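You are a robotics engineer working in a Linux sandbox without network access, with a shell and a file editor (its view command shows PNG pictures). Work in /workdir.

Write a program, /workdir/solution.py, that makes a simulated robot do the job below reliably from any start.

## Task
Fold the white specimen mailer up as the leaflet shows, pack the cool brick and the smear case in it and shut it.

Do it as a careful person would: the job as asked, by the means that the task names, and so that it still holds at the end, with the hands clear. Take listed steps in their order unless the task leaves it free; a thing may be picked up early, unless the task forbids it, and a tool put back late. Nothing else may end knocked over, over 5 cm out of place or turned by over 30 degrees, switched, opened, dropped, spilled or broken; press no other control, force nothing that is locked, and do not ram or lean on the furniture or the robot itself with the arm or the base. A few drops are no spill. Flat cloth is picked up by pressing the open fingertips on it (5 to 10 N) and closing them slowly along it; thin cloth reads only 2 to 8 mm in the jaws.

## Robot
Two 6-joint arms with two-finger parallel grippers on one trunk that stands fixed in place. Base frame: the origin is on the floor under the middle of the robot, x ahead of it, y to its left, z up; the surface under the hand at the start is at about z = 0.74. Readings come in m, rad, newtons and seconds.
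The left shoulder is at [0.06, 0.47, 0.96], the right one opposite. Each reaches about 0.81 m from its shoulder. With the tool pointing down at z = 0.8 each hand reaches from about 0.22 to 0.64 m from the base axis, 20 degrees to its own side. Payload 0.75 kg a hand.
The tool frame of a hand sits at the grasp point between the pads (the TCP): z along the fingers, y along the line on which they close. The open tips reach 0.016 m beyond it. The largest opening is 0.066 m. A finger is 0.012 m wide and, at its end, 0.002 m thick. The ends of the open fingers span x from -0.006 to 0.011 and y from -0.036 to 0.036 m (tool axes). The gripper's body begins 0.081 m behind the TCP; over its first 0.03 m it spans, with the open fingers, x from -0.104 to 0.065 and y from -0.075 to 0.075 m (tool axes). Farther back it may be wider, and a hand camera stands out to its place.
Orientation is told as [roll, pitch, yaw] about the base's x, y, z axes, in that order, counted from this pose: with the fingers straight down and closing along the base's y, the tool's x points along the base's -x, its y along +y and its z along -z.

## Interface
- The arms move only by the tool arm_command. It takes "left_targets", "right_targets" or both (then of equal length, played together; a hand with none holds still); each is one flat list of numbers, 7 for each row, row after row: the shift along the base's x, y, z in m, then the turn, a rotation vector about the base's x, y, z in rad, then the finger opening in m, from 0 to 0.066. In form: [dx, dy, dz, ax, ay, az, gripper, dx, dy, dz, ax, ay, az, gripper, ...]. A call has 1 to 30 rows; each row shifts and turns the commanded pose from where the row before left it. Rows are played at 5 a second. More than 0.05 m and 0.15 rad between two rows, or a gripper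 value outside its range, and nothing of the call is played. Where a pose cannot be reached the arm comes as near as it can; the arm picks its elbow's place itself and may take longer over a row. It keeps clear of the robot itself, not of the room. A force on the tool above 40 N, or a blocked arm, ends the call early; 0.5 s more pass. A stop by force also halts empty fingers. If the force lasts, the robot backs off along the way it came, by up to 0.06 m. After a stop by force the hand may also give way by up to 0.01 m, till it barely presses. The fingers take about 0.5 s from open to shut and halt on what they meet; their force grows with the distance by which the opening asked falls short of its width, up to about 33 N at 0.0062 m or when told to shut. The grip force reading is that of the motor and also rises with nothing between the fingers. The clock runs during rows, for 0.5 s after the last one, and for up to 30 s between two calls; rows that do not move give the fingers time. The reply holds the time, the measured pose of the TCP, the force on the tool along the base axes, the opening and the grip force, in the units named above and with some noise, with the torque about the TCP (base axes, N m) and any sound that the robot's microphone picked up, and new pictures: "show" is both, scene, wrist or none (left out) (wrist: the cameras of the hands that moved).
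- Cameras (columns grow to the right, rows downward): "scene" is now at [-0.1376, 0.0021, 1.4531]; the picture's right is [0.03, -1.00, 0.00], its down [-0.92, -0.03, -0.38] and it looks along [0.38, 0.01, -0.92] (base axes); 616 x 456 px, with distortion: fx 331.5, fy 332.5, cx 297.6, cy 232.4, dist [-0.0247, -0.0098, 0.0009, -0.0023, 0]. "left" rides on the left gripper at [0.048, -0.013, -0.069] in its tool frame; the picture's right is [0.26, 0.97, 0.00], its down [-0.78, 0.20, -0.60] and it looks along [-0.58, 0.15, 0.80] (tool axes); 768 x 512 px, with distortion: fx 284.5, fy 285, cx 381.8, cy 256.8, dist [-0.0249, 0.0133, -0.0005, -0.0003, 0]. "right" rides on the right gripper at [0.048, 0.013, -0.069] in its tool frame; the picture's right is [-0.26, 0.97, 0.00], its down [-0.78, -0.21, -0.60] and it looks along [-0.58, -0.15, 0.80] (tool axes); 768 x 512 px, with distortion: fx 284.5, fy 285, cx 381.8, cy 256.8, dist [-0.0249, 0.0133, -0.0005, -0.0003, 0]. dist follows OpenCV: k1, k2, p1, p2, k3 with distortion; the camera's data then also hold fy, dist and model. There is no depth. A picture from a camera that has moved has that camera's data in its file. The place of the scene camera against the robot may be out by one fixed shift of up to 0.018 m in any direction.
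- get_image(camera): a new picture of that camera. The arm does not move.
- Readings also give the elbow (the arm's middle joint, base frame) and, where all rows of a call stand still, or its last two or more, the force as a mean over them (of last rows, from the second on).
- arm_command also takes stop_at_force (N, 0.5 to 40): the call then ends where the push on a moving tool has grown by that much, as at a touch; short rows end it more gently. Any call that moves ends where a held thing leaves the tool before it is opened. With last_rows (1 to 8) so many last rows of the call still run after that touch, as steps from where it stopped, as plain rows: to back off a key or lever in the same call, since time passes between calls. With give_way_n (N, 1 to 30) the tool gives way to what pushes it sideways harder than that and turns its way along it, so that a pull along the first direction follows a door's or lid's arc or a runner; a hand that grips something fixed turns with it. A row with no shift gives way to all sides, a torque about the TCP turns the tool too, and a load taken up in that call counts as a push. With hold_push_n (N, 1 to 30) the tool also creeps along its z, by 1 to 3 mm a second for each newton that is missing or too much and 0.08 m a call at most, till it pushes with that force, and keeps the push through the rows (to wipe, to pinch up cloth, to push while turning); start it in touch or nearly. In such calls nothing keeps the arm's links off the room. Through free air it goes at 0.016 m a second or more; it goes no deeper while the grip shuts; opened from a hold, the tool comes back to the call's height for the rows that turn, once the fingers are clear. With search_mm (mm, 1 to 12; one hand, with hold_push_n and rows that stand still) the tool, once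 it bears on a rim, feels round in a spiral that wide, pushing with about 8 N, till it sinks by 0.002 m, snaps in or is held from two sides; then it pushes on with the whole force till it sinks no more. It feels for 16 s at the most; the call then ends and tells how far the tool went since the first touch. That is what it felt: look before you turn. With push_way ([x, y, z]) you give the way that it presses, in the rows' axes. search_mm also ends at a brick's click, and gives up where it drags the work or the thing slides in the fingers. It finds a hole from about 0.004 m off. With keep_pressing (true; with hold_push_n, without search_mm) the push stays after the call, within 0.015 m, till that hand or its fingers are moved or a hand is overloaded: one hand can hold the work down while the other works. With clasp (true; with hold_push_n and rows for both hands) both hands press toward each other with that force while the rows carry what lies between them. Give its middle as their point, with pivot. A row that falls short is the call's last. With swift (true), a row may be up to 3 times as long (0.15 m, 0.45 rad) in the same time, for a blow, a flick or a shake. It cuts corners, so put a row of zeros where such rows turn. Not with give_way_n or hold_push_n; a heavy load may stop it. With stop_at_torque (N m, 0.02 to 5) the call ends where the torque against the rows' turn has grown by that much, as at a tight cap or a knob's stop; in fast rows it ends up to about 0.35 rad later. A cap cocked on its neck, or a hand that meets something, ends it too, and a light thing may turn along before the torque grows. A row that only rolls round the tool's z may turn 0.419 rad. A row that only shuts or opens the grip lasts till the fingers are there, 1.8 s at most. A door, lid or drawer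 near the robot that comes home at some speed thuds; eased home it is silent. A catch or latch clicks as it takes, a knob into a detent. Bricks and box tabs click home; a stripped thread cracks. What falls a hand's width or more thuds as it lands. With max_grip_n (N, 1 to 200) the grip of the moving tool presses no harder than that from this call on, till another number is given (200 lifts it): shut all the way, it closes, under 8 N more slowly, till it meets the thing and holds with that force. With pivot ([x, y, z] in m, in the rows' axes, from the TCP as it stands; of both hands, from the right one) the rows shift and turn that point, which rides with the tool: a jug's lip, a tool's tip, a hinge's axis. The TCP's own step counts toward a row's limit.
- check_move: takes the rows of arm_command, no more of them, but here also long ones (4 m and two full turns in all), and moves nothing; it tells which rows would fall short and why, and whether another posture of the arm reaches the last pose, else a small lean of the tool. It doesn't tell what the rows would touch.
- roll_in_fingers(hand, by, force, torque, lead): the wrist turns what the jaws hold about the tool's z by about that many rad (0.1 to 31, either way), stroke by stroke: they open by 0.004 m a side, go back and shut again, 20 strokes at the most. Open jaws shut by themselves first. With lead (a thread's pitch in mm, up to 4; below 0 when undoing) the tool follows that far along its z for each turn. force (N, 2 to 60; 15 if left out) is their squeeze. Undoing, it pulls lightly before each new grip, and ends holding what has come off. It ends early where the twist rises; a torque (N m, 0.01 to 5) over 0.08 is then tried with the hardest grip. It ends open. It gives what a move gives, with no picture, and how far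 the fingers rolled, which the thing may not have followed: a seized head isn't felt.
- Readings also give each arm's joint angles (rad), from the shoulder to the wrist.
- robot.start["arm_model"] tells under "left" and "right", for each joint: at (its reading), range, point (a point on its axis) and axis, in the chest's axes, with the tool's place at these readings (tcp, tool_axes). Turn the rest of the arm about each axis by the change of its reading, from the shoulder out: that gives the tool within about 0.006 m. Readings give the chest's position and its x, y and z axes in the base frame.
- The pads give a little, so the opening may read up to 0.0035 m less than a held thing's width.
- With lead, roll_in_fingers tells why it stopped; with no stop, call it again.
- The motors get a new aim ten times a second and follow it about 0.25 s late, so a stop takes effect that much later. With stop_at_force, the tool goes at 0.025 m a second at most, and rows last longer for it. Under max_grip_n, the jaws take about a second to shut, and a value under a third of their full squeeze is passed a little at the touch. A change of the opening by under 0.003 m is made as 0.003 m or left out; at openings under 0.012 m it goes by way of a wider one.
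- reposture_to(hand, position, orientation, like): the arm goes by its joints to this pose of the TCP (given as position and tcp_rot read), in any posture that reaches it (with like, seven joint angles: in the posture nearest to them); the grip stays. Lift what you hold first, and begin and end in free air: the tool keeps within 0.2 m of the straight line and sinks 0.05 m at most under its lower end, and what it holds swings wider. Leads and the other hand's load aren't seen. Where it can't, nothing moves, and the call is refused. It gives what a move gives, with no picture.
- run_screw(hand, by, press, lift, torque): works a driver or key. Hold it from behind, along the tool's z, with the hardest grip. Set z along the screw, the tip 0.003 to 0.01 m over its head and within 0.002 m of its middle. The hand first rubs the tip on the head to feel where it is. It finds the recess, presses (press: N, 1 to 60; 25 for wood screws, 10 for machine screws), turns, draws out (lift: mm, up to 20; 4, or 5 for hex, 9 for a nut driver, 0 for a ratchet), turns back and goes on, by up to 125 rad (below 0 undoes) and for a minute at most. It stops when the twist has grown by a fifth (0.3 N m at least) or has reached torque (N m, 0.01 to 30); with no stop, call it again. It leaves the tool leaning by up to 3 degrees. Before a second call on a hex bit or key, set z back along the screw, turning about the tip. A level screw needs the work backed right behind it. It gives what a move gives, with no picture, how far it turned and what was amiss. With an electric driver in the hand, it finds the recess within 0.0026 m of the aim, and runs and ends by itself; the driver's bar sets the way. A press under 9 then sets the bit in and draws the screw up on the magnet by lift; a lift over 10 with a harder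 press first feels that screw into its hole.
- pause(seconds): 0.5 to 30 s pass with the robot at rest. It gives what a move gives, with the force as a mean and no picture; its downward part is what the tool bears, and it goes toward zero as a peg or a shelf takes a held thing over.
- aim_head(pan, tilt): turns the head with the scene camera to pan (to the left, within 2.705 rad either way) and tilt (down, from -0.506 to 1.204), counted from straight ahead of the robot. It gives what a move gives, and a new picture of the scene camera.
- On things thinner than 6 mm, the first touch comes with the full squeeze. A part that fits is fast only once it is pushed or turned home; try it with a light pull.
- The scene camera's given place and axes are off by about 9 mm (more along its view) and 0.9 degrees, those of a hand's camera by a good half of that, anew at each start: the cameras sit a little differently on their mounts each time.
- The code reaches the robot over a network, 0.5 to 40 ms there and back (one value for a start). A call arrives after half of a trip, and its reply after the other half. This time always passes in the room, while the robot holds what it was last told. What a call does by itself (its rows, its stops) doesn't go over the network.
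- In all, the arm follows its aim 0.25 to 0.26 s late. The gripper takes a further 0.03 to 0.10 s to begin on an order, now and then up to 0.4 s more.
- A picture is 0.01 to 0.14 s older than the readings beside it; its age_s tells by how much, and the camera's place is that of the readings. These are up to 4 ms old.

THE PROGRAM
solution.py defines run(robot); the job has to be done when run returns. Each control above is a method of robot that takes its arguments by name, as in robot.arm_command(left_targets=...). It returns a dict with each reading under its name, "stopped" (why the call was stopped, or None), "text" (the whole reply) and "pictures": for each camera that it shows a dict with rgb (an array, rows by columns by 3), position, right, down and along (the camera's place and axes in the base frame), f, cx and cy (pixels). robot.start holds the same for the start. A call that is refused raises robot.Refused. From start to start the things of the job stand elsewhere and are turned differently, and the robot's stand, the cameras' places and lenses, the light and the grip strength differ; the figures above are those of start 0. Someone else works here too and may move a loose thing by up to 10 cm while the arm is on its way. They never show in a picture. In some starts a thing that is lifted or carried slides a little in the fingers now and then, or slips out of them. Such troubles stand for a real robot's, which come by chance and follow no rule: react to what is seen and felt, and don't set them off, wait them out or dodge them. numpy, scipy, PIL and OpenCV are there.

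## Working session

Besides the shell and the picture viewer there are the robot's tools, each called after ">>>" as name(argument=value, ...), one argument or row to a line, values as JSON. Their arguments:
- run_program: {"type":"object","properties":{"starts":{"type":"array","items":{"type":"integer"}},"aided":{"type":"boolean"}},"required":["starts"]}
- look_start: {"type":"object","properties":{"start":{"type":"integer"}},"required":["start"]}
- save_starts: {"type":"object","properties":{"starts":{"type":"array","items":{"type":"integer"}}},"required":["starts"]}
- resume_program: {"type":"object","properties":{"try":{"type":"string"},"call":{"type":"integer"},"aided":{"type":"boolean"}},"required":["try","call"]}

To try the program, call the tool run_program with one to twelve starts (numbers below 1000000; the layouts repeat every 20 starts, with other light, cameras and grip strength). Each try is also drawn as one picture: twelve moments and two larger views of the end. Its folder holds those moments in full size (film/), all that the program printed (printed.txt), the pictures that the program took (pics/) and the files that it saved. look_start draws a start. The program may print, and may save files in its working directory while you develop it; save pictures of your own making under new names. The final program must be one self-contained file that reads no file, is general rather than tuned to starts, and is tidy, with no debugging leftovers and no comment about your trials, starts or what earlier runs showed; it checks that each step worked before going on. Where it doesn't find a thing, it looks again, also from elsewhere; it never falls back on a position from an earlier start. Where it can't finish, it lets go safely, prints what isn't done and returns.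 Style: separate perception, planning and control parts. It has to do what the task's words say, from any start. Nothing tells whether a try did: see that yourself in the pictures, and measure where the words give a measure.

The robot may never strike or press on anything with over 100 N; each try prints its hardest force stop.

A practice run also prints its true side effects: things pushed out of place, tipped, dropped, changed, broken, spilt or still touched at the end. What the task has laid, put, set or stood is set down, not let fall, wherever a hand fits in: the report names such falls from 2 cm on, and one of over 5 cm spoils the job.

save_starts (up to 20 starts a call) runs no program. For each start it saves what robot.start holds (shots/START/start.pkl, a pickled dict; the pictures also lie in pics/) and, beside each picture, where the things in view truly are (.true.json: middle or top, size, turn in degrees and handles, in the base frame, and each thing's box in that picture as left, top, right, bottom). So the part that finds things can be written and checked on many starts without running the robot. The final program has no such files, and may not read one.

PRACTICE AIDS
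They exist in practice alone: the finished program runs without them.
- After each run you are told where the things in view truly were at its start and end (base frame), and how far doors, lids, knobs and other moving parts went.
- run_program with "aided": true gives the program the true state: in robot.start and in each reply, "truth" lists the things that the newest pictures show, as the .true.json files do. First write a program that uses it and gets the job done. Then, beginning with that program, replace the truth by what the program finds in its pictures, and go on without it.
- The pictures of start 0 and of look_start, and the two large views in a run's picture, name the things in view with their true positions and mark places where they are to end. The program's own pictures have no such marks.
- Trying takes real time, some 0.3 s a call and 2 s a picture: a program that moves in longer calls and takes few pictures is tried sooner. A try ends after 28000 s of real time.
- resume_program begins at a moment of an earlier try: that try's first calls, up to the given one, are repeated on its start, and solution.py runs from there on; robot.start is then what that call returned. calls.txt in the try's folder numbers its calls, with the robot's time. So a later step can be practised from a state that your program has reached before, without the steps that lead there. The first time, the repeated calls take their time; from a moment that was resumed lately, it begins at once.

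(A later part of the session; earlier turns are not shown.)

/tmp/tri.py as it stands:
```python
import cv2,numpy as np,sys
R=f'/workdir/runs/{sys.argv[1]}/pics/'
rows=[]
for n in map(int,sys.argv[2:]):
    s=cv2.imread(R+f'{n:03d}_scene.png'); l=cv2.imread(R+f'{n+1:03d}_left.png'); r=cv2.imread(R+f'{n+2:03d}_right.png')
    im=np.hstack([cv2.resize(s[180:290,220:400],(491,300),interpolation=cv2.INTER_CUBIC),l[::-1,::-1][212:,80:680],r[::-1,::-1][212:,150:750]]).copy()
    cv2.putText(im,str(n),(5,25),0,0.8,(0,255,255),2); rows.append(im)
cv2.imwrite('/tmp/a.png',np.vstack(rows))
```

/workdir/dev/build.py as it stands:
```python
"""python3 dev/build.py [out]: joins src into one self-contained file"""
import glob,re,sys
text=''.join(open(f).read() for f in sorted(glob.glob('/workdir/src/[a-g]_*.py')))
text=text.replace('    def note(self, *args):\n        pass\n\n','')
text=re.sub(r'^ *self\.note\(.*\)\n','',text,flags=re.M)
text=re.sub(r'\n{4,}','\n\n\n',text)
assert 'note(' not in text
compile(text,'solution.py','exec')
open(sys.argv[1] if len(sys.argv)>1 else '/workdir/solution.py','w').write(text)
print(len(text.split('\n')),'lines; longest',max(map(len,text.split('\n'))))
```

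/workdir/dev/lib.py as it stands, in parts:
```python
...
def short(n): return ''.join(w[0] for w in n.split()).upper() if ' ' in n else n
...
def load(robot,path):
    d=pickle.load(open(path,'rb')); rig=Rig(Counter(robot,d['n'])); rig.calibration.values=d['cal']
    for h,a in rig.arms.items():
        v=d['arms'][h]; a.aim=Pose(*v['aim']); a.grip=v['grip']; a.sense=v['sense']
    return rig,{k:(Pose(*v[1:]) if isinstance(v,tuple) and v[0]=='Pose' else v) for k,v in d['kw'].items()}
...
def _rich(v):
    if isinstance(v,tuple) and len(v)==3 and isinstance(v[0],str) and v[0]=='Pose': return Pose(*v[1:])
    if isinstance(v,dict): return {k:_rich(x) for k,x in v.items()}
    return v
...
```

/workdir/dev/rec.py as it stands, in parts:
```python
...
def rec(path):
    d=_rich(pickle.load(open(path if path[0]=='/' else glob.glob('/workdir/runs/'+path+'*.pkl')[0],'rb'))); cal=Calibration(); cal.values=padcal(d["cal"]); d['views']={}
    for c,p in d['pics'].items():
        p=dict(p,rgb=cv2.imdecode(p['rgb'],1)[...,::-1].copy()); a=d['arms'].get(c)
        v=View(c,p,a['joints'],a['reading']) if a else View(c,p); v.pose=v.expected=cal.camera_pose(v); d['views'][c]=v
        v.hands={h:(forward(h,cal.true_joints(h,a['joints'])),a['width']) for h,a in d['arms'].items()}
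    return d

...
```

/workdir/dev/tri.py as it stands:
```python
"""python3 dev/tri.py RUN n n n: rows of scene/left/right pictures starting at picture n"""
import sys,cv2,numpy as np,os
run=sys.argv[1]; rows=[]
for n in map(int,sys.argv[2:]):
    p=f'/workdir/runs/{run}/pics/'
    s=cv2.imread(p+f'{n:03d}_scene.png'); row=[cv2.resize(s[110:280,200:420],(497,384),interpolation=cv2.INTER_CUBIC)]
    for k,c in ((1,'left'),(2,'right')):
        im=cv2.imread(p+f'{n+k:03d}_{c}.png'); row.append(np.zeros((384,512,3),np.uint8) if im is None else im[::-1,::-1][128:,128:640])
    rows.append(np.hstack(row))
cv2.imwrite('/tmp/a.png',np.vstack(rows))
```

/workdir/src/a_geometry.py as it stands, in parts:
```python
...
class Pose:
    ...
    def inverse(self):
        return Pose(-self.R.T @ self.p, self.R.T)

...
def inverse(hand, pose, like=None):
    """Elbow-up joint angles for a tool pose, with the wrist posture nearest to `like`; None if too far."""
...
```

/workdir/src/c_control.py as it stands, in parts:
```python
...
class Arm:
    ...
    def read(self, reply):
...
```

View /tmp/a.png

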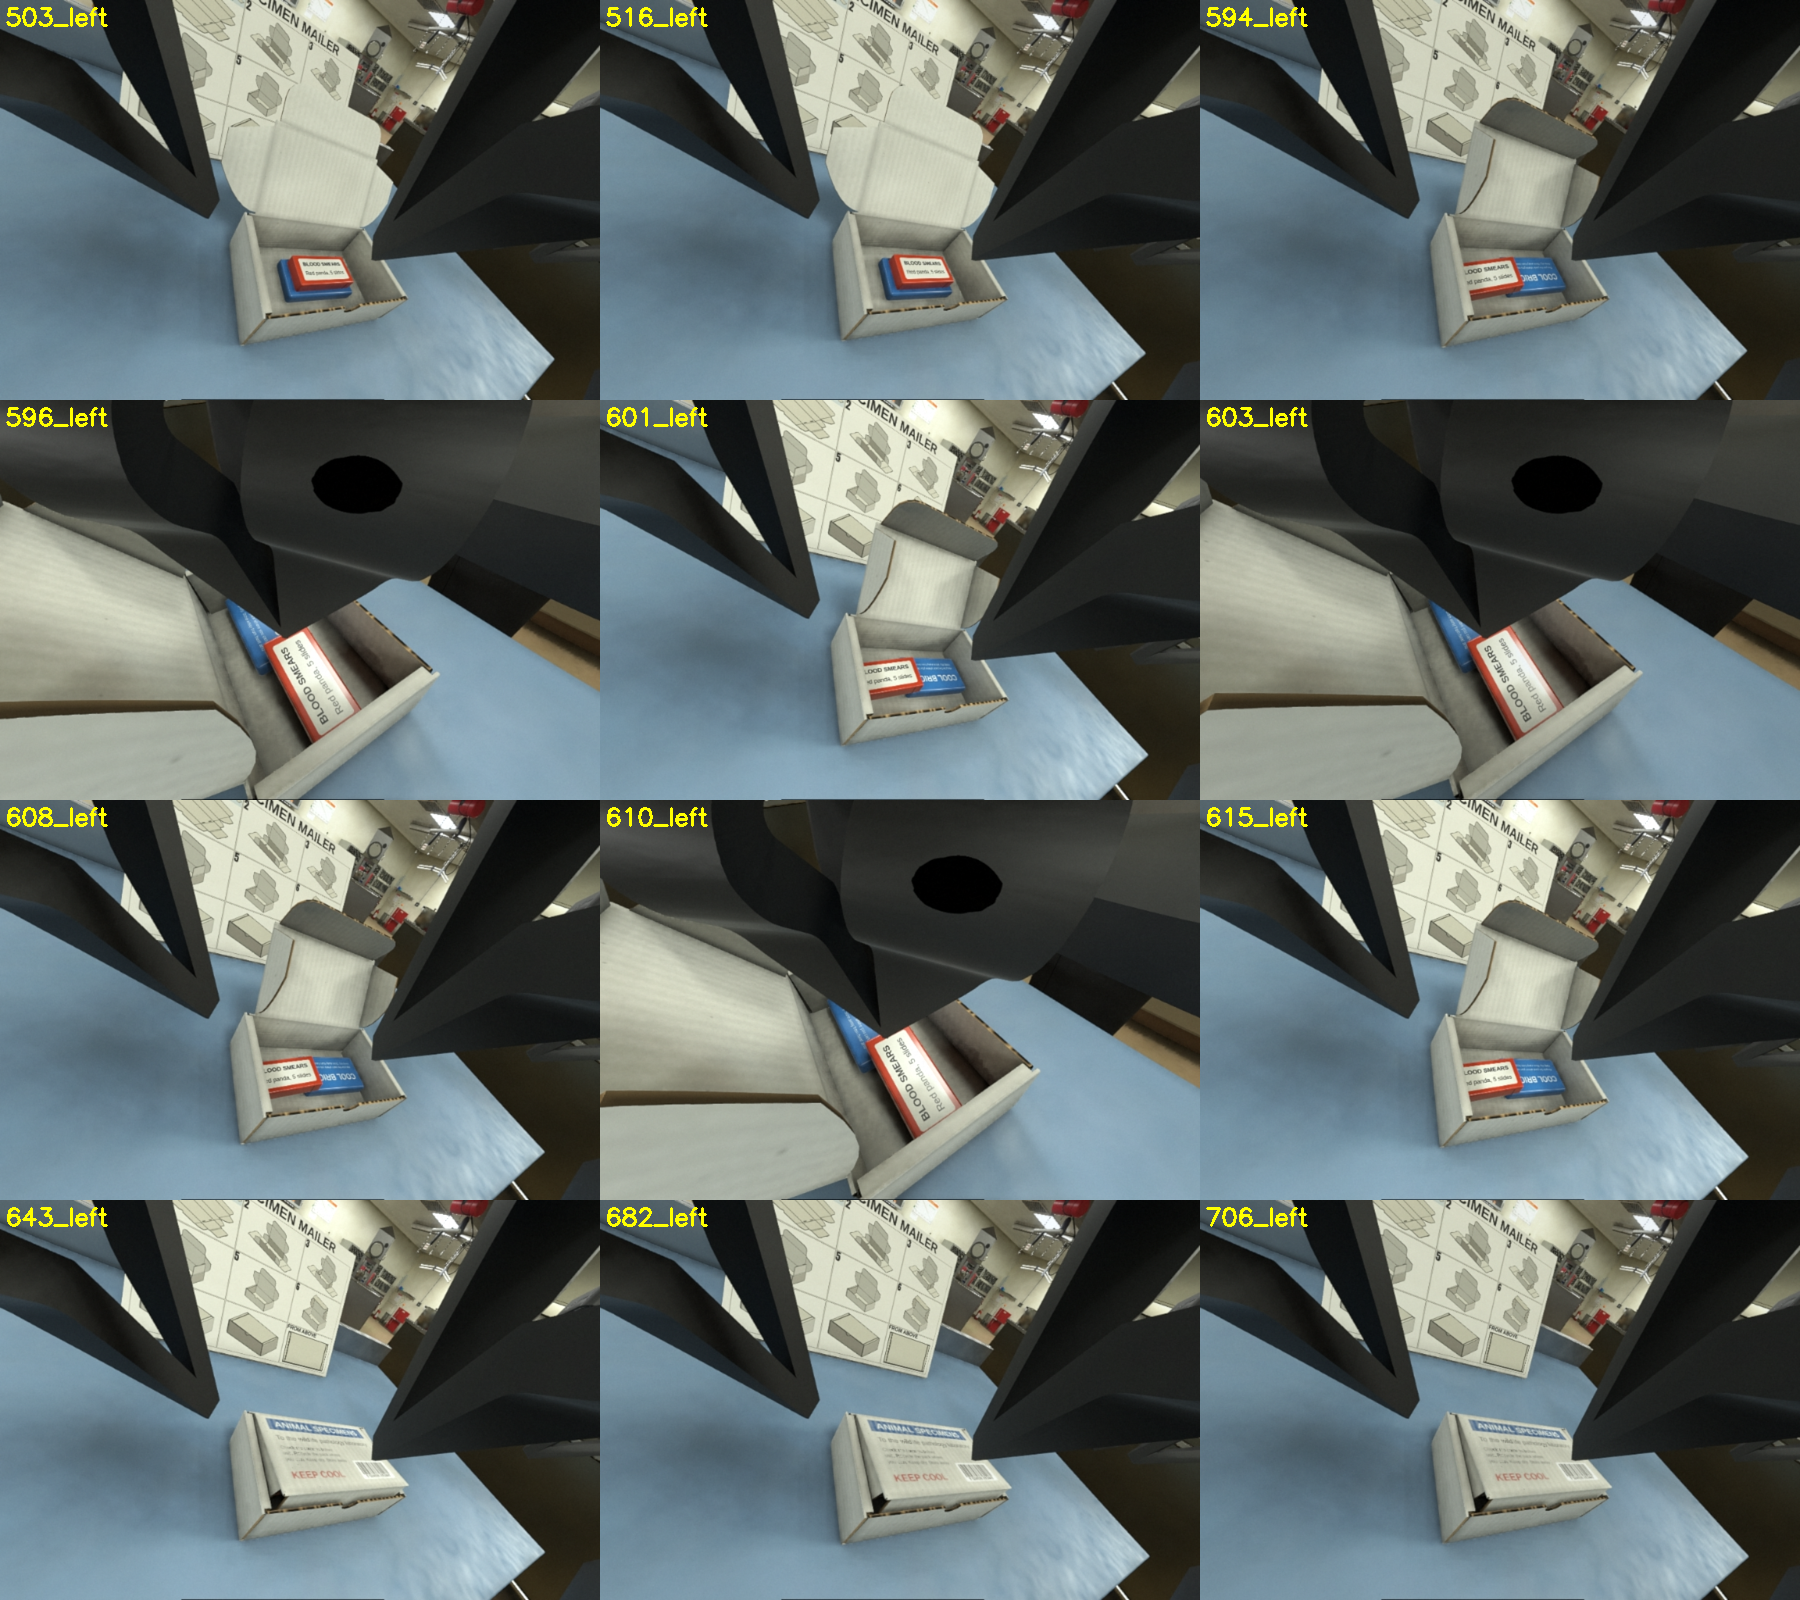

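```bash
cd /workdir; python3 /tmp/tri.py 142_start724 502 515 537 564 591; awk 'NR>=476 && NR<=560' runs/142_start724/calls.txt | awk '{printf "%s:%s%s ", $1,$2,($4=="get_image"?"i":$4=="pause"?"p":"")}'; echo; sed -n '1,75p' src/f_fold.py; ls runs | grep -E "start(4|604|404|304|504)$"
```

```text
476:1144.2i 477:1144.2i 478:1144.2i 479:1148.4 480:1148.4i 481:1150.4 482:1151.7 483:1152.4 484:1159.0 485:1159.7 486:1161.8 487:1163.3 488:1168.8 489:1175.3p 490:1178.2 491:1180.0 492:1181.7 493:1182.4 494:1184.1 495:1185.6 496:1189.3 497:1194.2 498:1194.2i 499:1194.3i 500:1194.3i 501:1200.0 502:1200.0i 503:1202.1 504:1203.4 505:1204.1 506:1206.6 507:1208.5 508:1210.0 509:1215.3 510:1221.8p 511:1224.3 512:1226.1 513:1227.8 514:1232.5 515:1233.8 516:1238.3 517:1239.7 518:1246.2p 519:1250.5 520:1251.2 521:1252.5 522:1254.0 523:1257.7 524:1261.6 525:1261.6i 526:1261.6i 527:1261.7i 528:1267.4 529:1267.4i 530:1269.4 531:1270.7 532:1271.6 533:1274.1 534:1276.3 535:1277.8 536:1283.1 537:1289.6p 538:1291.9 539:1293.2 540:1294.9 541:1299.8 542:1301.2 543:1305.7 544:1306.4 545:1312.9p 546:1317.2 547:1317.9 548:1319.6 549:1321.1 550:1324.8 551:1328.6 552:1328.6i 553:1328.6i 554:1328.6i 555:1330.4i 556:1335.9 557:1335.9i 558:1341.3 559:1341.3i 560:1341.3i 


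# ======================================================================================
# The folds
# ======================================================================================

PRYING_PLACE = (0.305, 0.02, np.radians(-15))
FOLDING_PLACE = (0.405, 0.0, 0.0)
CLOSING_PLACE = (0.39, 0.0, 0.0)
WALLS = ("front", "back", "lid")


class Folder(Workbench):
    """One attempt at each fold. Card keeps about 0.6 of a bend, so all creases are bent far beyond square."""

    presses = 0    # on the side wall that was last rolled in

    # ---- moving the mailer ----

    def inspect(self, *creases):
        """Stands back and measures; again if the mailer is found far from where it was thought to be."""
        for _ in range(3):
            expected = self.mailer.pose
            try:
                self.stand_back(*HANDS)
            except Setback:
                self.withdraw()
                with suppress(Setback):
                    self.park()
                    self.stand_back(*HANDS)
            with suppress(Setback):
                self.measure(*creases)
                if self.mailer.pose.near(expected, 0.04, 0.25):
                    return
        raise Unfinished("keep the mailer in view")

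    def bring_to(self, place, distance=9 * MM, angle=0.06):
        goal = table_pose(*place, self.mailer.pose.p[2])
        for _ in range(4):
            if self.mailer.pose.near(goal, distance, angle):
                return
            if self.angles["left outer"] < 10:
                self.drag(goal)
            else:
                self.carry(goal)
            self.inspect()

    def drag(self, goal):
        """Drags the mailer with a fingertip of each hand."""
        start = self.mailer.pose
        spots = {hand: easiest(self.room(hand, but=self.mailer), [start, goal], dragging_poses(hand, self.angles), 0.0)
                 for hand in HANDS}
        if None in spots.values():
            raise Setback("the mailer lies out of reach")
        for hand in HANDS:
            self.move(hand, (start @ spots[hand]).shifted(mm(0, 0, 25)), 0.0)
        self.confirm_place()
        rises = self.land({hand: start @ spots[hand] for hand in HANDS}, 7)
        spots = {hand: spot.shifted((0, 0, rises[hand])) for hand, spot in spots.items()}
        pulls = {hand: 3 * unit((goal @ spot).p - (start @ spot).p) for hand, spot in spots.items()}
        self.rig.follow({hand: [start.toward(goal, share) @ spots[hand] for share in (0.02, 0.33, 0.66, 1, 1)] for hand in HANDS},
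                        step=5 * MM, pushes={hand: [pulls[hand] + (0, 0, -7)] * 4 + [(0, 0, -4)] for hand in HANDS})
        self.mailer.pose = goal
        self.lift_off(*HANDS)

    def carry(self, goal):
        """Slides the mailer by its finished right wall."""
        grip = self.pinch_wall("right")
        self.rig.follow({"right": [self.mailer.pose.toward(goal, share) @ grip for share in (0.5, 1)]}, step=4 * MM)
        self.mailer.pose = goal
        self.let_go_wall("right")

    # ---- front and back walls ----

    def crease_back(self):
082_start4
083_start4
095_start304
113_start404
127_start504
140_start604
```

View /tmp/a.png

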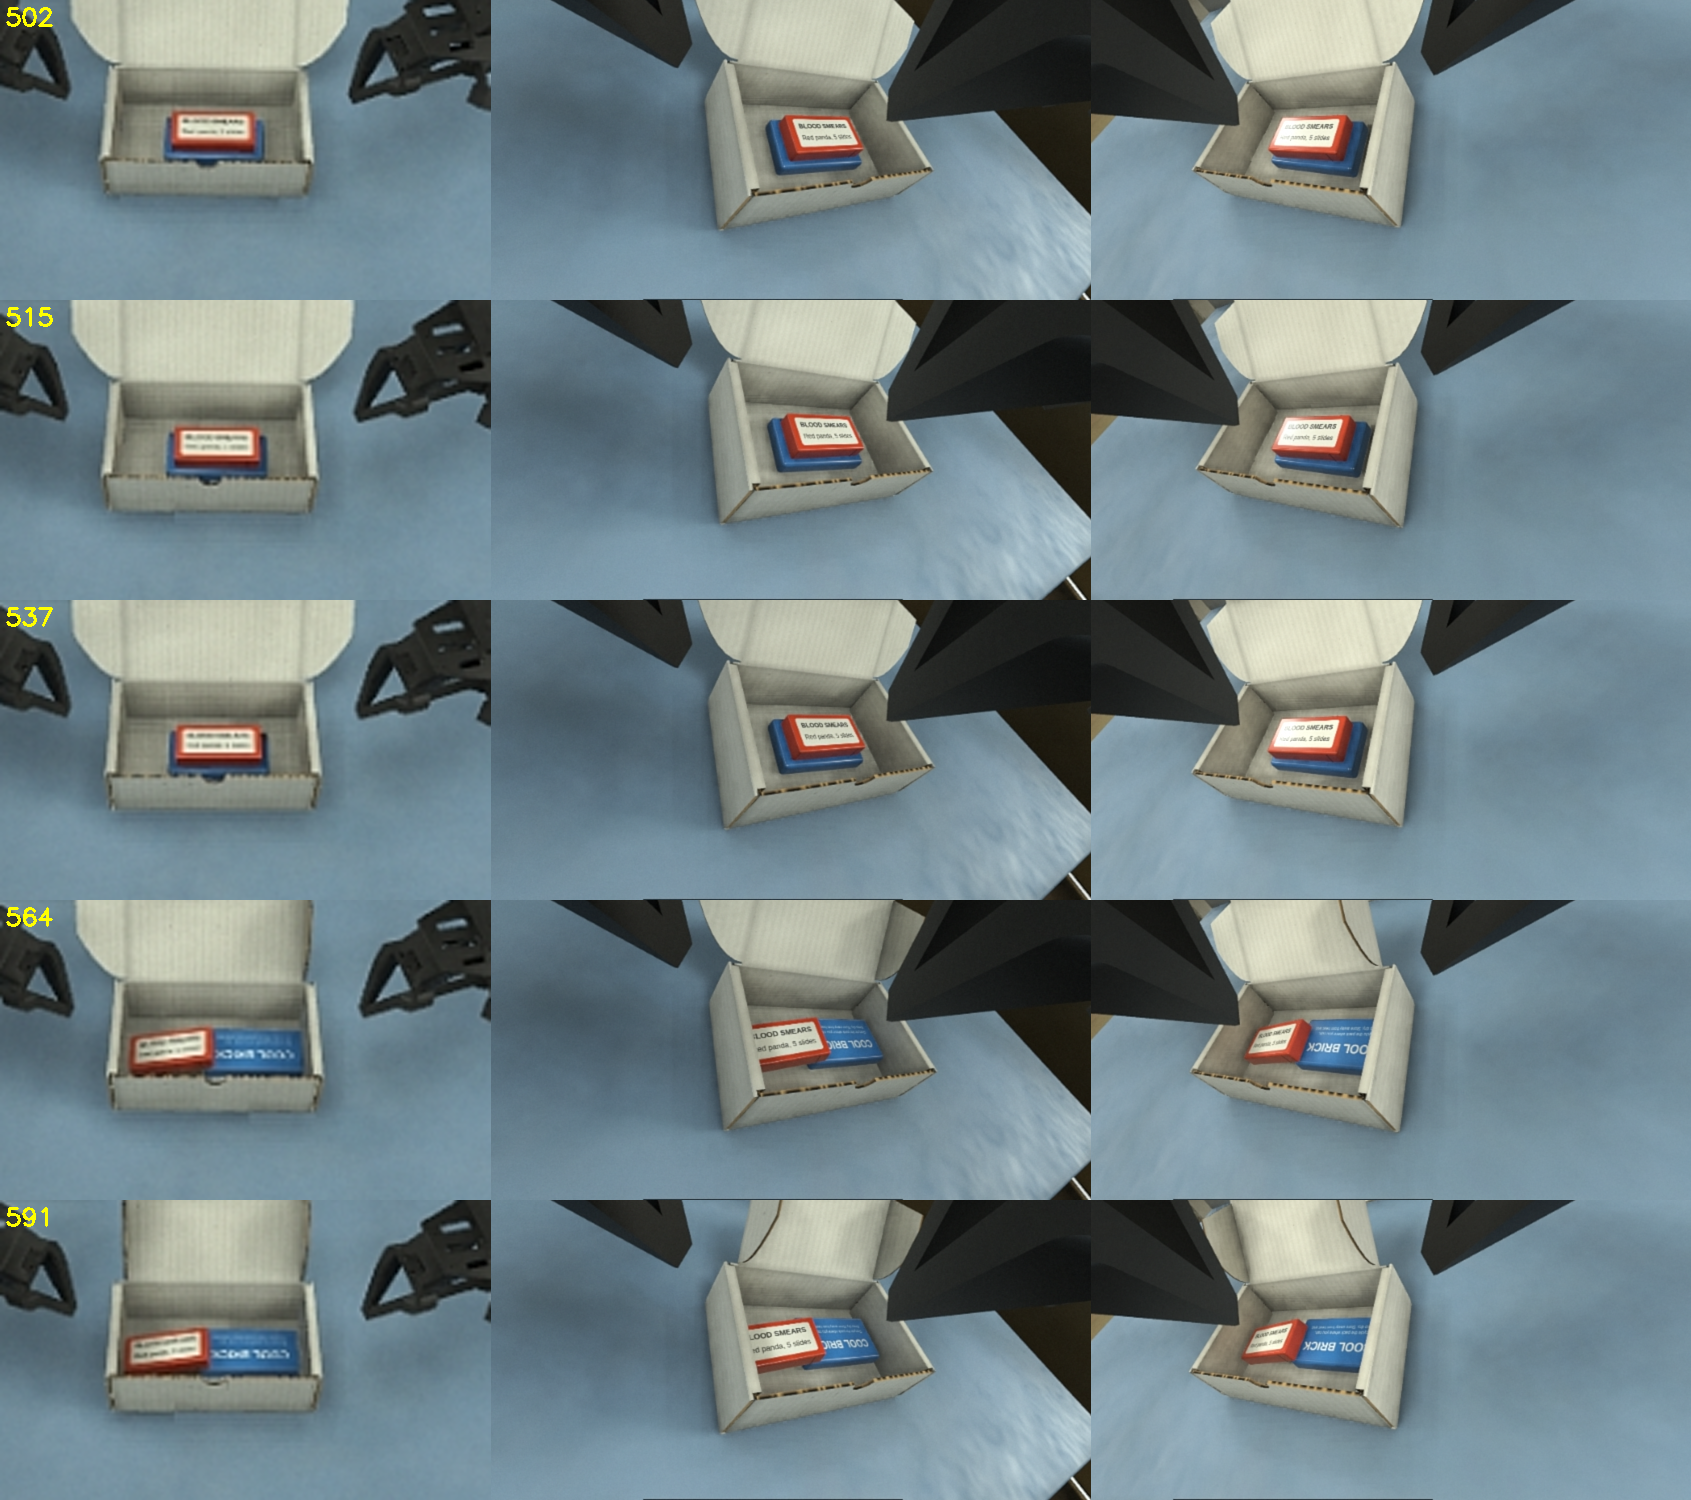

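```bash
cd /workdir; cat dev/probe.py; cat dev/quiet.py; cp dev/probe.py solution.py
```

```text
exec(open('/workdir/dev/lib.py').read())
def run(robot):
    A={};O={}; ims=[]; B=None
    for c in ('scene','left','right'):
        r=robot.get_image(camera=c); a,o=truth(r); A.update(a); O.update(o)
        if 'box' in o and B is None: B=TB(r)
        im=np.asarray(r['pictures'][c]['rgb'])[...,::-1]
        ims.append(cv2.resize(im[130:290,230:410],(576,512),interpolation=cv2.INTER_CUBIC) if c=='scene' else im[::-1,::-1])
    cv2.imwrite('probe.png',np.hstack(ims))
    print({short(k):v for k,v in A.items()}); print('box',B.p*1000,np.degrees(yaw_of(B)))
    s=robot.start
    for n in ('cool brick','smear case'):
        if n in O: print(n,(B.inverse()@np.array(O[n]['centre'])*1000).round(),O[n].get('yaw'),O[n].get('tilt'))
    for h in HANDS:
        T=Pose(s[h+'_position'],Rotation.from_euler('xyz',s[h+'_tcp_rot']).as_matrix()@FINGERS_DOWN)
        print(h,'tip',(B.inverse()@T@TIP)*1000,'F',s[h+'_contact_force'],'w',s[h+'_width'],'gf',s[h+'_grip_force'])
    print(s['stopped'])
exec(open('/workdir/dev/lib.py').read())
import contextlib
def run(robot):
    try:
        with open('full.txt','w') as f, contextlib.redirect_stdout(f): dispatch(robot,{})
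    finally:
        t=open('full.txt').read()
        print(*re.findall(r'@\d+ [a-z ]* AGAIN|Setback.*|DONE|UNFINISHED.*',t),sep='; ')
```

>>> resume_program(
  try="142_start724",
  call=518,
  aided=true,
)

```text
start 724: the program ran to its end; ended at 1246 s after 3 calls; force stops 0; side effects: post box lid is still touched; post box right dust is still touched; post box left side is still touched; post box left inner is still touched; picture: runs/143_start724/film.png
truly, at the start (base frame, m): white specimen mailer middle [0.327, 0.024, 0.741], turned -105.0 degrees; cool brick middle [0.434, 0.419, 0.748], turned -84.0 degrees; white specimen mailer inside top [0.33, 0.023, 0.743], turned -105.0 degrees; smear case middle [0.369, -0.388, 0.748], turned 101.0 degrees; white specimen mailer left outer wall middle [0.361, 0.147, 0.741], turned to -0.0 degrees (shut 90.0, open 0.0); white specimen mailer left wall top middle [0.369, 0.178, 0.741], turned to 0.0 degrees (shut 90.0, open 0.0); white specimen mailer left front ear middle [0.277, 0.162, 0.741], turned to -0.0 degrees (shut 90.0, open 0.0); white specimen mailer right outer wall middle [0.293, -0.099, 0.741], turned to -0.0 degrees (shut 90.0, open 0.0); white specimen mailer right back ear middle [0.376, -0.114, 0.741], turned to 0.0 degrees (shut 90.0, open 0.0); white specimen mailer right wall top middle [0.284, -0.13, 0.741], turned to 0.0 degrees (shut 90.0, open 0.0); white specimen mailer left inner wall middle [0.378, 0.209, 0.741], turned to 0.0 degrees (shut 90.0, open 0.0); white specimen mailer right inner wall middle [0.275, -0.16, 0.741], turned to 0.0 degrees (shut 90.0, open 0.0); white specimen mailer left back ear middle [0.44, 0.117, 0.741], turned to 0.0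 degrees (shut 90.0, open 0.0); white specimen mailer front wall middle [0.244, 0.047, 0.741], turned to 0.0 degrees (shut 90.0, open 0.0); white specimen mailer right front ear middle [0.213, -0.069, 0.741], turned to -0.0 degrees (shut 90.0, open 0.0); white specimen mailer right lid wing middle [0.462, -0.126, 0.741], turned to 0.0 degrees (shut 90.0, open 0.0)
truly, at the end (base frame, m): white specimen mailer middle [0.394, -0.008, 0.741], turned -91.0 degrees; cool brick middle [0.399, -0.048, 0.751], turned 89.0 degrees; white specimen mailer inside top [0.398, -0.008, 0.743], turned -91.0 degrees; smear case middle [0.394, 0.034, 0.761], turned -91.0 degrees; white specimen mailer left front ear middle [0.364, 0.087, 0.769], turned to 89.5 degrees (shut 90.0, open 0.0); white specimen mailer right lid wing middle [0.472, -0.077, 0.851], turned to 158.7 degrees (shut 90.0, open 0.0); white specimen mailer left wall top middle [0.396, 0.087, 0.799], turned to 94.0 degrees (shut 90.0, open 0.0); white specimen mailer left outer wall middle [0.396, 0.09, 0.771], turned to 89.6 degrees (shut 90.0, open 0.0); white specimen mailer left inner wall middle [0.396, 0.084, 0.771], turned to 86.4 degrees (shut 90.0, open 0.0); white specimen mailer lid middle [0.479, -0.01, 0.846], turned to -31.4 degrees (shut 90.0, open 0.0); white specimen mailer left back ear middle [0.427, 0.086, 0.769], turned to 89.5 degrees (shut 90.0, open 0.0); white specimen mailer tuck flap middle [0.494, -0.01, 0.915], turned to 63.5 degrees (shut 90.0, open 0.0); white specimen mailer front wall middle [0.338, -0.008, 0.77], turned to 89.5 degrees (shut 90.0, open 0.0); white specimen mailer back wall middle [0.451, -0.009, 0.771], turned to 90.1 degrees (shut 90.0, open 0.0); white specimen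 mailer right wall top middle [0.393, -0.104, 0.799], turned to 91.9 degrees (shut 90.0, open 0.0); white specimen mailer left lid wing middle [0.481, 0.099, 0.847], turned to 0.0 degrees (shut 90.0, open 0.0)
truly, parts that move: white specimen mailer left outer wall turns from 90 (shut) to 0 (open) degrees: -0 at the start, -4.5 to 90.5 on the way, 89.6 at the end; white specimen mailer left wall top turns from 90 (shut) to 0 (open) degrees: 0 at the start, -0.4 to 100.4 on the way, 94 at the end; white specimen mailer left front ear turns from 90 (shut) to 0 (open) degrees: -0 at the start, -27.8 to 151.2 on the way, 89.5 at the end; white specimen mailer right outer wall turns from 90 (shut) to 0 (open) degrees: -0 at the start, -0 to 90.5 on the way, 89.5 at the end; white specimen mailer right back ear turns from 90 (shut) to 0 (open) degrees: 0 at the start, -60.6 to 153.5 on the way, 89.5 at the end; white specimen mailer right wall top turns from 90 (shut) to 0 (open) degrees: 0 at the start, 0 to 100.1 on the way, 91.9 at the end; white specimen mailer left inner wall turns from 90 (shut) to 0 (open) degrees: 0 at the start, 0 to 107.9 on the way, 86.4 at the end; white specimen mailer right inner wall turns from 90 (shut) to 0 (open) degrees: 0 at the start, 0 to 110.2 on the way, 86.9 at the end
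{'LFE': 89.5, 'RW': 158.7, 'LT': 94.0, 'LO': 89.6, 'LI': 86.4, 'lid': -31.4, 'LBE': 89.5, 'tuck': 63.5, 'front': 89.5, 'back': 90.1, 'RT': 91.9, 'RBE': 89.5, 'LW': 0.0}
box [394.41  -8.3  740.  ] -0.805120849951292
cool brick [  5. -40.  11.] 89.0 0
smear case [-1. 42. 21.] -91.0 13
left tip [-25.03  94.01  31.62] F [0.1, -0.1, 8.9] w 0.0084 gf 33.2
right tip [ 82.54 -29.66 117.85] F [0.3, 1.2, 0.8] w 0.0198 gf 0.7
None
```

```bash
cd /workdir; python3 dev/build.py; grep -n "def holds" -A14 src/a_geometry.py; grep -n "class Item" -A22 src/a_geometry.py; grep -n "def fingertip_poses" -B3 -A14 src/d_plan.py; grep -n "def boxed_grip" -A14 src/d_plan.py; grep -n "def block_grips" -A14 src/d_plan.py; grep -n "def easiest" -A22 src/d_plan.py;  grep -n "wing" src/a_geometry.py
```

```text
2463 lines; longest 131
346:    def holds(self, item, clearance=-0.025):
347-        """Whether an item lies between the finished walls, at least so far from them."""
348-        if item.pose is None or self.angles["left outer"] < 80:
349-            return False
350-        return (np.abs(self.pose.inverse() @ item.points())[:, :2] < mm(54, 89) - clearance).all()
351-
352-
353-class Item:
354-    """A flat block to be packed; the x axis of its pose runs along its length."""
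355-
356-    def __init__(self, name, colour, size):
357-        self.name, self.colour, self.size = name, colour, size
358-        self.pose = None       # where it lies, if that is known
359-        self.hand = None       # the hand that carries it
360-        self.grip = None       # that hand's pose in the item's frame
353:class Item:
354-    """A flat block to be packed; the x axis of its pose runs along its length."""
355-
356-    def __init__(self, name, colour, size):
357-        self.name, self.colour, self.size = name, colour, size
358-        self.pose = None       # where it lies, if that is known
359-        self.hand = None       # the hand that carries it
360-        self.grip = None       # that hand's pose in the item's frame
361-
362-    def points(self):
363-        return self.pose @ (np.mgrid[-0.5:0.5:9j, -0.5:0.5:5j, 1:1:1j].reshape(3, -1).T * self.size)
364-
365-    def solid(self):
366-        """The carried item as a part of the hand."""
367-        corners = self.grip.inverse() @ (np.mgrid[-0.5:0.5:2j, -0.5:0.5:2j, 0:1:2j].reshape(3, -1).T * self.size)
368-        return Solid(*corners[:, :, None] / MM)
82-    return max(block_grips(hand)[:2], key=lambda grip: -SIDE[hand] * (pose @ grip).R[1, 2])
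83-
84-
85:def fingertip_poses(hand, item):
86-    """A shut hand's poses with its tip on an item, the most upright ones first."""
87-    s = SIDE[hand]
88-    leans = sorted(product((0, 15, -15, 30, -30, 45, -45), (10, 30, -10, 45, -30)), key=np.linalg.norm)
89-    spots = [(0, 0, 1), (0.2, 0, 1), (-0.2, 0, 1), (0, 0.33, 1), (0, -0.33, 1), (0.38, 0, 1), (-0.38, 0, 1)]
90-    return [touching(item.pose @ (spot * item.size), attitude(lean_u, lean_v * s, yaw * s))
91-            for spot in spots for lean_u, lean_v in leans for yaw in (-90, -135, -45, 0)]
92-
93-
94-def dragging_poses(hand, angles):
95-    """A shut hand's poses in the mailer's frame with its tip on the side flap if that is flat, and else on the base."""
96-    s = SIDE[hand]
97-    v = 125 if angles[f"{hand} outer"] < 10 else 37
98-    spots = [(30, 8), (10, 0), (-12, -8)] if angles["front"] < 10 else [(-12, -8), (0, 0)]
99-    if angles["back"] < 15:
78:def boxed_grip(hand, pose):
79-    """The grip on a block at this pose in the mailer; None unless it lies near the middle, from side to side."""
80-    if (np.abs(pose.p[:2]) > mm(9, 25)).any() or abs(pose.R[1, 0]) < 0.9:
81-        return None
82-    return max(block_grips(hand)[:2], key=lambda grip: -SIDE[hand] * (pose @ grip).R[1, 2])
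83-
84-
85-def fingertip_poses(hand, item):
86-    """A shut hand's poses with its tip on an item, the most upright ones first."""
87-    s = SIDE[hand]
88-    leans = sorted(product((0, 15, -15, 30, -30, 45, -45), (10, 30, -10, 45, -30)), key=np.linalg.norm)
89-    spots = [(0, 0, 1), (0.2, 0, 1), (-0.2, 0, 1), (0, 0.33, 1), (0, -0.33, 1), (0.38, 0, 1), (-0.38, 0, 1)]
90-    return [touching(item.pose @ (spot * item.size), attitude(lean_u, lean_v * s, yaw * s))
91-            for spot in spots for lean_u, lean_v in leans for yaw in (-90, -135, -45, 0)]
92-
67:def block_grips(hand):
68-    """A hand's poses in the frame of a flat block: across its upper half, leaning along it."""
69-    s = SIDE[hand]
70-    return [Pose(R=rot_z(turn)) @ touching(mm(0, 0, 4.5), attitude(0, lean * s, -90 * s), OPEN)
71-            for lean in (16, 24, 8, 3) for turn in (-np.pi / 2, np.pi / 2)]
72-
73-
74-def nearer_hand(item):
75-    return "left" if item.pose.p[1] > 0 else "right"
76-
77-
78-def boxed_grip(hand, pose):
79-    """The grip on a block at this pose in the mailer; None unless it lies near the middle, from side to side."""
80-    if (np.abs(pose.p[:2]) > mm(9, 25)).any() or abs(pose.R[1, 0]) < 0.9:
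81-        return None
104:def easiest(room, frames, poses, opening):
105-    """The first of the poses that, in each of the frames, is easy for the arm and clear for the hand; None if none will do."""
106-    def comfort(pose):
107-        reach = min(EASY, *(ease(room.hand, pose.shifted((0, 0, z))) for z in (0, 0.08)))
108-        return reach if reach > 0.13 and room.gap(inverse(room.hand, pose), opening) > 0 else 0
109-
110-    best, most = None, 0
111-    for pose in poses:
112-        least = min(comfort(frame @ pose) for frame in frames)
113-        if least > most:
114-            best, most = pose, least
115-        if most == EASY:
116-            break
117-    return best
118-
119-
120-def lookout_poses(hand):
121-    """Hand poses from which the camera sees, between them, all of the hand's half of the table."""
122-    s = SIDE[hand]
123-    return [rpy_pose((x, s * y, 0.98), 0, 0, s * yaw)
124-            for x, y, yaw in ((0.30, 0.40, 0), (0.33, 0.30, -1.5), (0.36, 0.12, -1.6), (0.40, 0.30, -2.8))]
125-
126-
272:    wing = [(117.2, 87.2), (118.8, 96), (122.6, 104), (129, 112), (137.8, 120), (149.6, 128.4),
289:        add("wing", "lid", WING_V, wing)
```

```bash
cd /workdir; cat > /tmp/q.py <<'E'
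exec(open('/workdir/dev/rec.py').read())
for run in sorted(glob.glob('/workdir/runs/*')):
    fs=sorted(glob.glob(run+'/m_*.pkl'))
    if len(fs)<15: continue
    out=[]
    for f in fs[-9:]:
        d=_rich(pickle.load(open(f,'rb')))
        B,O=d['B'],d['O']
        if B is None or 'smear case' not in O: continue
        c=(B.inverse()@np.array(O['smear case']['centre'])*1000).round().astype(int)
        if abs(c[1])>100: continue
        b=(B.inverse()@np.array(O['cool brick']['centre'])*1000).round().astype(int) if 'cool brick' in O else (99,99)
        out.append(f"{''.join(short(x)[:2] for x in d['creases'] if x not in ('lid','back'))}:{b[0]},{b[1]}/{c[0]},{c[1]}")
    if out: print(run.split('/')[-1],*out)
E
python3 /tmp/q.py | tail -62
```

```text
070_start1 :-2,-6/2,-2 tuRW:0,-6/3,-1 tuLWRW:0,-6/4,-2 tu:0,-6/4,-2
071_start3 fr:0,-5/0,-1 :-1,-6/0,-2 tu:-1,-6/0,-2 RW:-1,-5/0,-1 LW:-1,-5/0,-2 frtu:0,-6/1,-3
079_start16 fr:1,-5/-1,-12 tu:1,-4/0,-11 tu:1,-3/-1,-11 RW:0,-2/-1,-9 LW:1,-2/0,-10 frtu:0,-2/-1,-10
082_start0 fr:0,-5/1,1 :1,-5/2,0 tu:0,-5/2,0 RW:0,-5/1,1 LW:1,-5/2,0 frtu:0,-5/1,0
082_start4 fr:2,-4/2,-6 :2,-5/2,-6 tu:1,-4/1,-6 RW:2,-3/2,-5 LW:1,-3/1,-5 frtu:-22,28/-34,42
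082_start7 fr:0,1/2,5 :0,0/1,5 tu:0,-1/2,4 RW:0,-1/1,4 LW:0,-1/1,4 frtu:0,-1/1,4
086_start1 fr:1,-4/4,2 tu:0,-4/3,3 :1,-4/3,3 RW:0,-3/3,4 LW:0,-3/3,3 frtu:0,-3/3,3
086_start10 fr:-1,0/1,4 tu:-1,1/1,4 RW:-1,0/1,4 LW:-1,0/0,4 frtu:-2,0/1,4
086_start13 fr:-3,-4/-2,-1 :-3,-5/-2,-2 tu:-2,-6/-2,-3 RW:-3,-5/-2,-2 LW:-3,-6/-2,-3 frtu:-3,-6/-2,-3
086_start15 fr:-2,-2/-2,4 :-2,-2/-2,3 tu:-3,-2/-2,3 RW:-2,-1/-2,4 :-2,-2/-2,3 LW:-2,-2/-2,3 frtu:-2,-2/-2,3
086_start8 fr:0,-5/-1,0 :0,-5/-1,0 tu:-1,-5/-2,0 RW:0,-5/-1,0 LW:0,-6/-2,-1 frtu:-1,-6/-2,-1
087_start11 fr:-1,-6/1,-2 :-1,-7/1,-3 tu:-1,-6/1,-2 RW:-1,-6/1,-1 LW:-1,-7/1,-3 frtu:-1,-6/1,-3
087_start14 fr:1,-6/4,-5 :1,-6/4,-4 tu:1,-5/4,-4 RW:0,-6/3,-4 LW:1,-5/3,-3 frtu:1,-5/4,-3
087_start2 fr:-1,-7/2,-4 :-1,-6/1,-4 tu:-1,-6/1,-3 RW:-1,-6/1,-3 LW:-1,-6/1,-3 frtu:-1,-6/1,-3
087_start5 fr:1,-1/1,1 :1,-1/1,1 tu:1,0/1,2 RW:1,1/1,3 LW:1,0/1,2 frtu:1,0/1,2
087_start6 fr:-1,-4/0,-2 :-1,-4/-1,-3 tu:-1,-4/-1,-3 RW:-1,-4/0,-2 LW:-2,-4/-1,-3 frtu:-2,-4/-1,-2
087_start9 fr:-1,-1/0,4 tu:-1,-1/-1,5 RW:-2,-1/-1,5 LW:-1,-1/-2,5 frtu:-2,-1/-1,5
094_start201 fr:0,-2/-2,-3 tu:0,-2/-1,-3 :0,-3/-1,-4 RW:0,-3/-1,-4 LW:0,-3/-1,-4 frtu:0,-4/-1,-5
094_start207 fr:2,-4/3,1 :1,-4/3,0 tu:2,-5/3,0 tu:3,-4/3,1 tu:2,-4/3,1 RW:2,-4/3,1 LW:2,-4/2,0 frtu:2,-4/3,0
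094_start208 fr:0,0/3,7 :-1,0/3,6 tu:-1,1/2,7 RW:-1,1/2,8 LW:-1,1/2,7 frtu:-1,0/2,6
094_start210 fr:0,-3/-1,2 :0,-4/0,1 tu:0,-3/-1,2 RW:1,-2/0,3 LW:0,-2/-1,3 frtu:0,-2/0,3
094_start212 fr:-1,-4/-3,0 :-1,-5/-3,-2 tu:-1,-5/-3,-1 RW:-1,-4/-2,-1 LW:0,-4/-3,-1 frtu:0,-4/-3,-1
094_start213 fr:1,-3/2,5 tu:0,-2/2,6 :1,-2/1,5 RW:0,-2/1,5 LW:0,-2/1,4 frtu:0,-2/2,5
094_start215 fr:1,-2/0,1 :0,-3/0,0 tu:1,-2/0,1 RW:0,-1/-1,2 LW:0,-2/-1,1 frtu:0,-2/0,1
094_start216 fr:0,1/1,4 :1,1/1,4 tu:0,2/1,5 RW:0,2/1,6 LW:0,1/1,4 frtu:-1,1/0,4
132_start513 fr:0,0/-1,2 :0,-1/-1,0 tu:0,-1/-1,2 RW:0,-1/-1,2 LW:-1,-1/-2,1 frtu:-1,-1/-1,1
132_start514 fr:-1,-1/1,2 :-2,-2/1,1 tu:-2,-2/1,1 RW:-1,-1/1,2 LW:-2,-3/0,0 frtu:-2,-2/1,0
132_start515 fr:0,-2/1,0 :-1,-2/0,-1 tu:-1,-2/0,0 RW:0,-1/0,1 LW:0,-2/0,0 frtu:0,-2/0,0
140_start600 fr:-1,-3/-2,0 :-2,-4/-2,-1 tu:-1,-4/-2,-2 RW:-1,-4/-1,-1 LW:-1,-4/-2,-1 frtu:-1,-4/-1,-1
140_start601 fr:-1,-1/2,1 :-1,-1/2,1 tu:-1,-1/2,1 RW:-1,0/2,2 LW:-1,-1/2,0 frtu:-1,-1/2,0
140_start602 fr:1,-3/2,2 :0,-3/1,1 tu:0,-3/1,1 RW:0,-3/1,2 LW:1,-3/2,1 frtu:1,-3/2,2
140_start603 fr:1,-3/-1,1 :0,-4/-2,0 tu:0,-4/-1,0 RW:-1,-2/-2,2 LW:0,-3/-2,1 frtu:0,-2/-1,1
140_start604 fr:-1,-1/2,2 :-2,-2/1,1 tu:-1,-2/1,1 RW:-1,0/1,3 LW:-2,-2/0,1 frtu:-2,-1/1,1
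140_start605 fr:0,-2/0,1 :0,-2/-1,0 tu:0,-2/0,1 RW:0,-2/-1,1 LW:0,-2/0,0 frtu:1,-3/0,0
140_start606 fr:0,-4/3,3 :-1,-4/3,2 tu:-1,-3/3,4 RW:0,-3/3,4 LW:0,-3/3,4 frtu:0,-3/3,4
140_start607 fr:1,-3/2,3 :1,-4/1,2 tu:1,-4/2,3 RW:1,-4/2,3 LW:0,-4/1,2 frtu:1,-4/1,2
140_start608 fr:-1,-2/2,4 :-1,-2/2,4 tu:-2,-1/1,5 RW:-1,-1/2,5 LW:-2,-1/2,5 frtu:-1,-2/2,4
140_start609 fr:1,-5/0,-2 :1,-5/1,-3 tu:0,-4/0,-2 RW:0,-3/-1,-1 LW:0,-4/0,-1 frtu:0,-3/0,-1
140_start610 fr:2,-3/1,5 :2,-3/1,4 tu:2,-3/1,4 RW:2,-3/1,4 LW:2,-4/1,3 frtu:2,-4/2,3
140_start611 fr:-1,-2/-1,0 :-1,-3/0,0 tu:-1,-3/0,0 RW:-2,-2/-1,0 LW:-1,-3/-1,-1 frtu:-1,-2/0,-1
```

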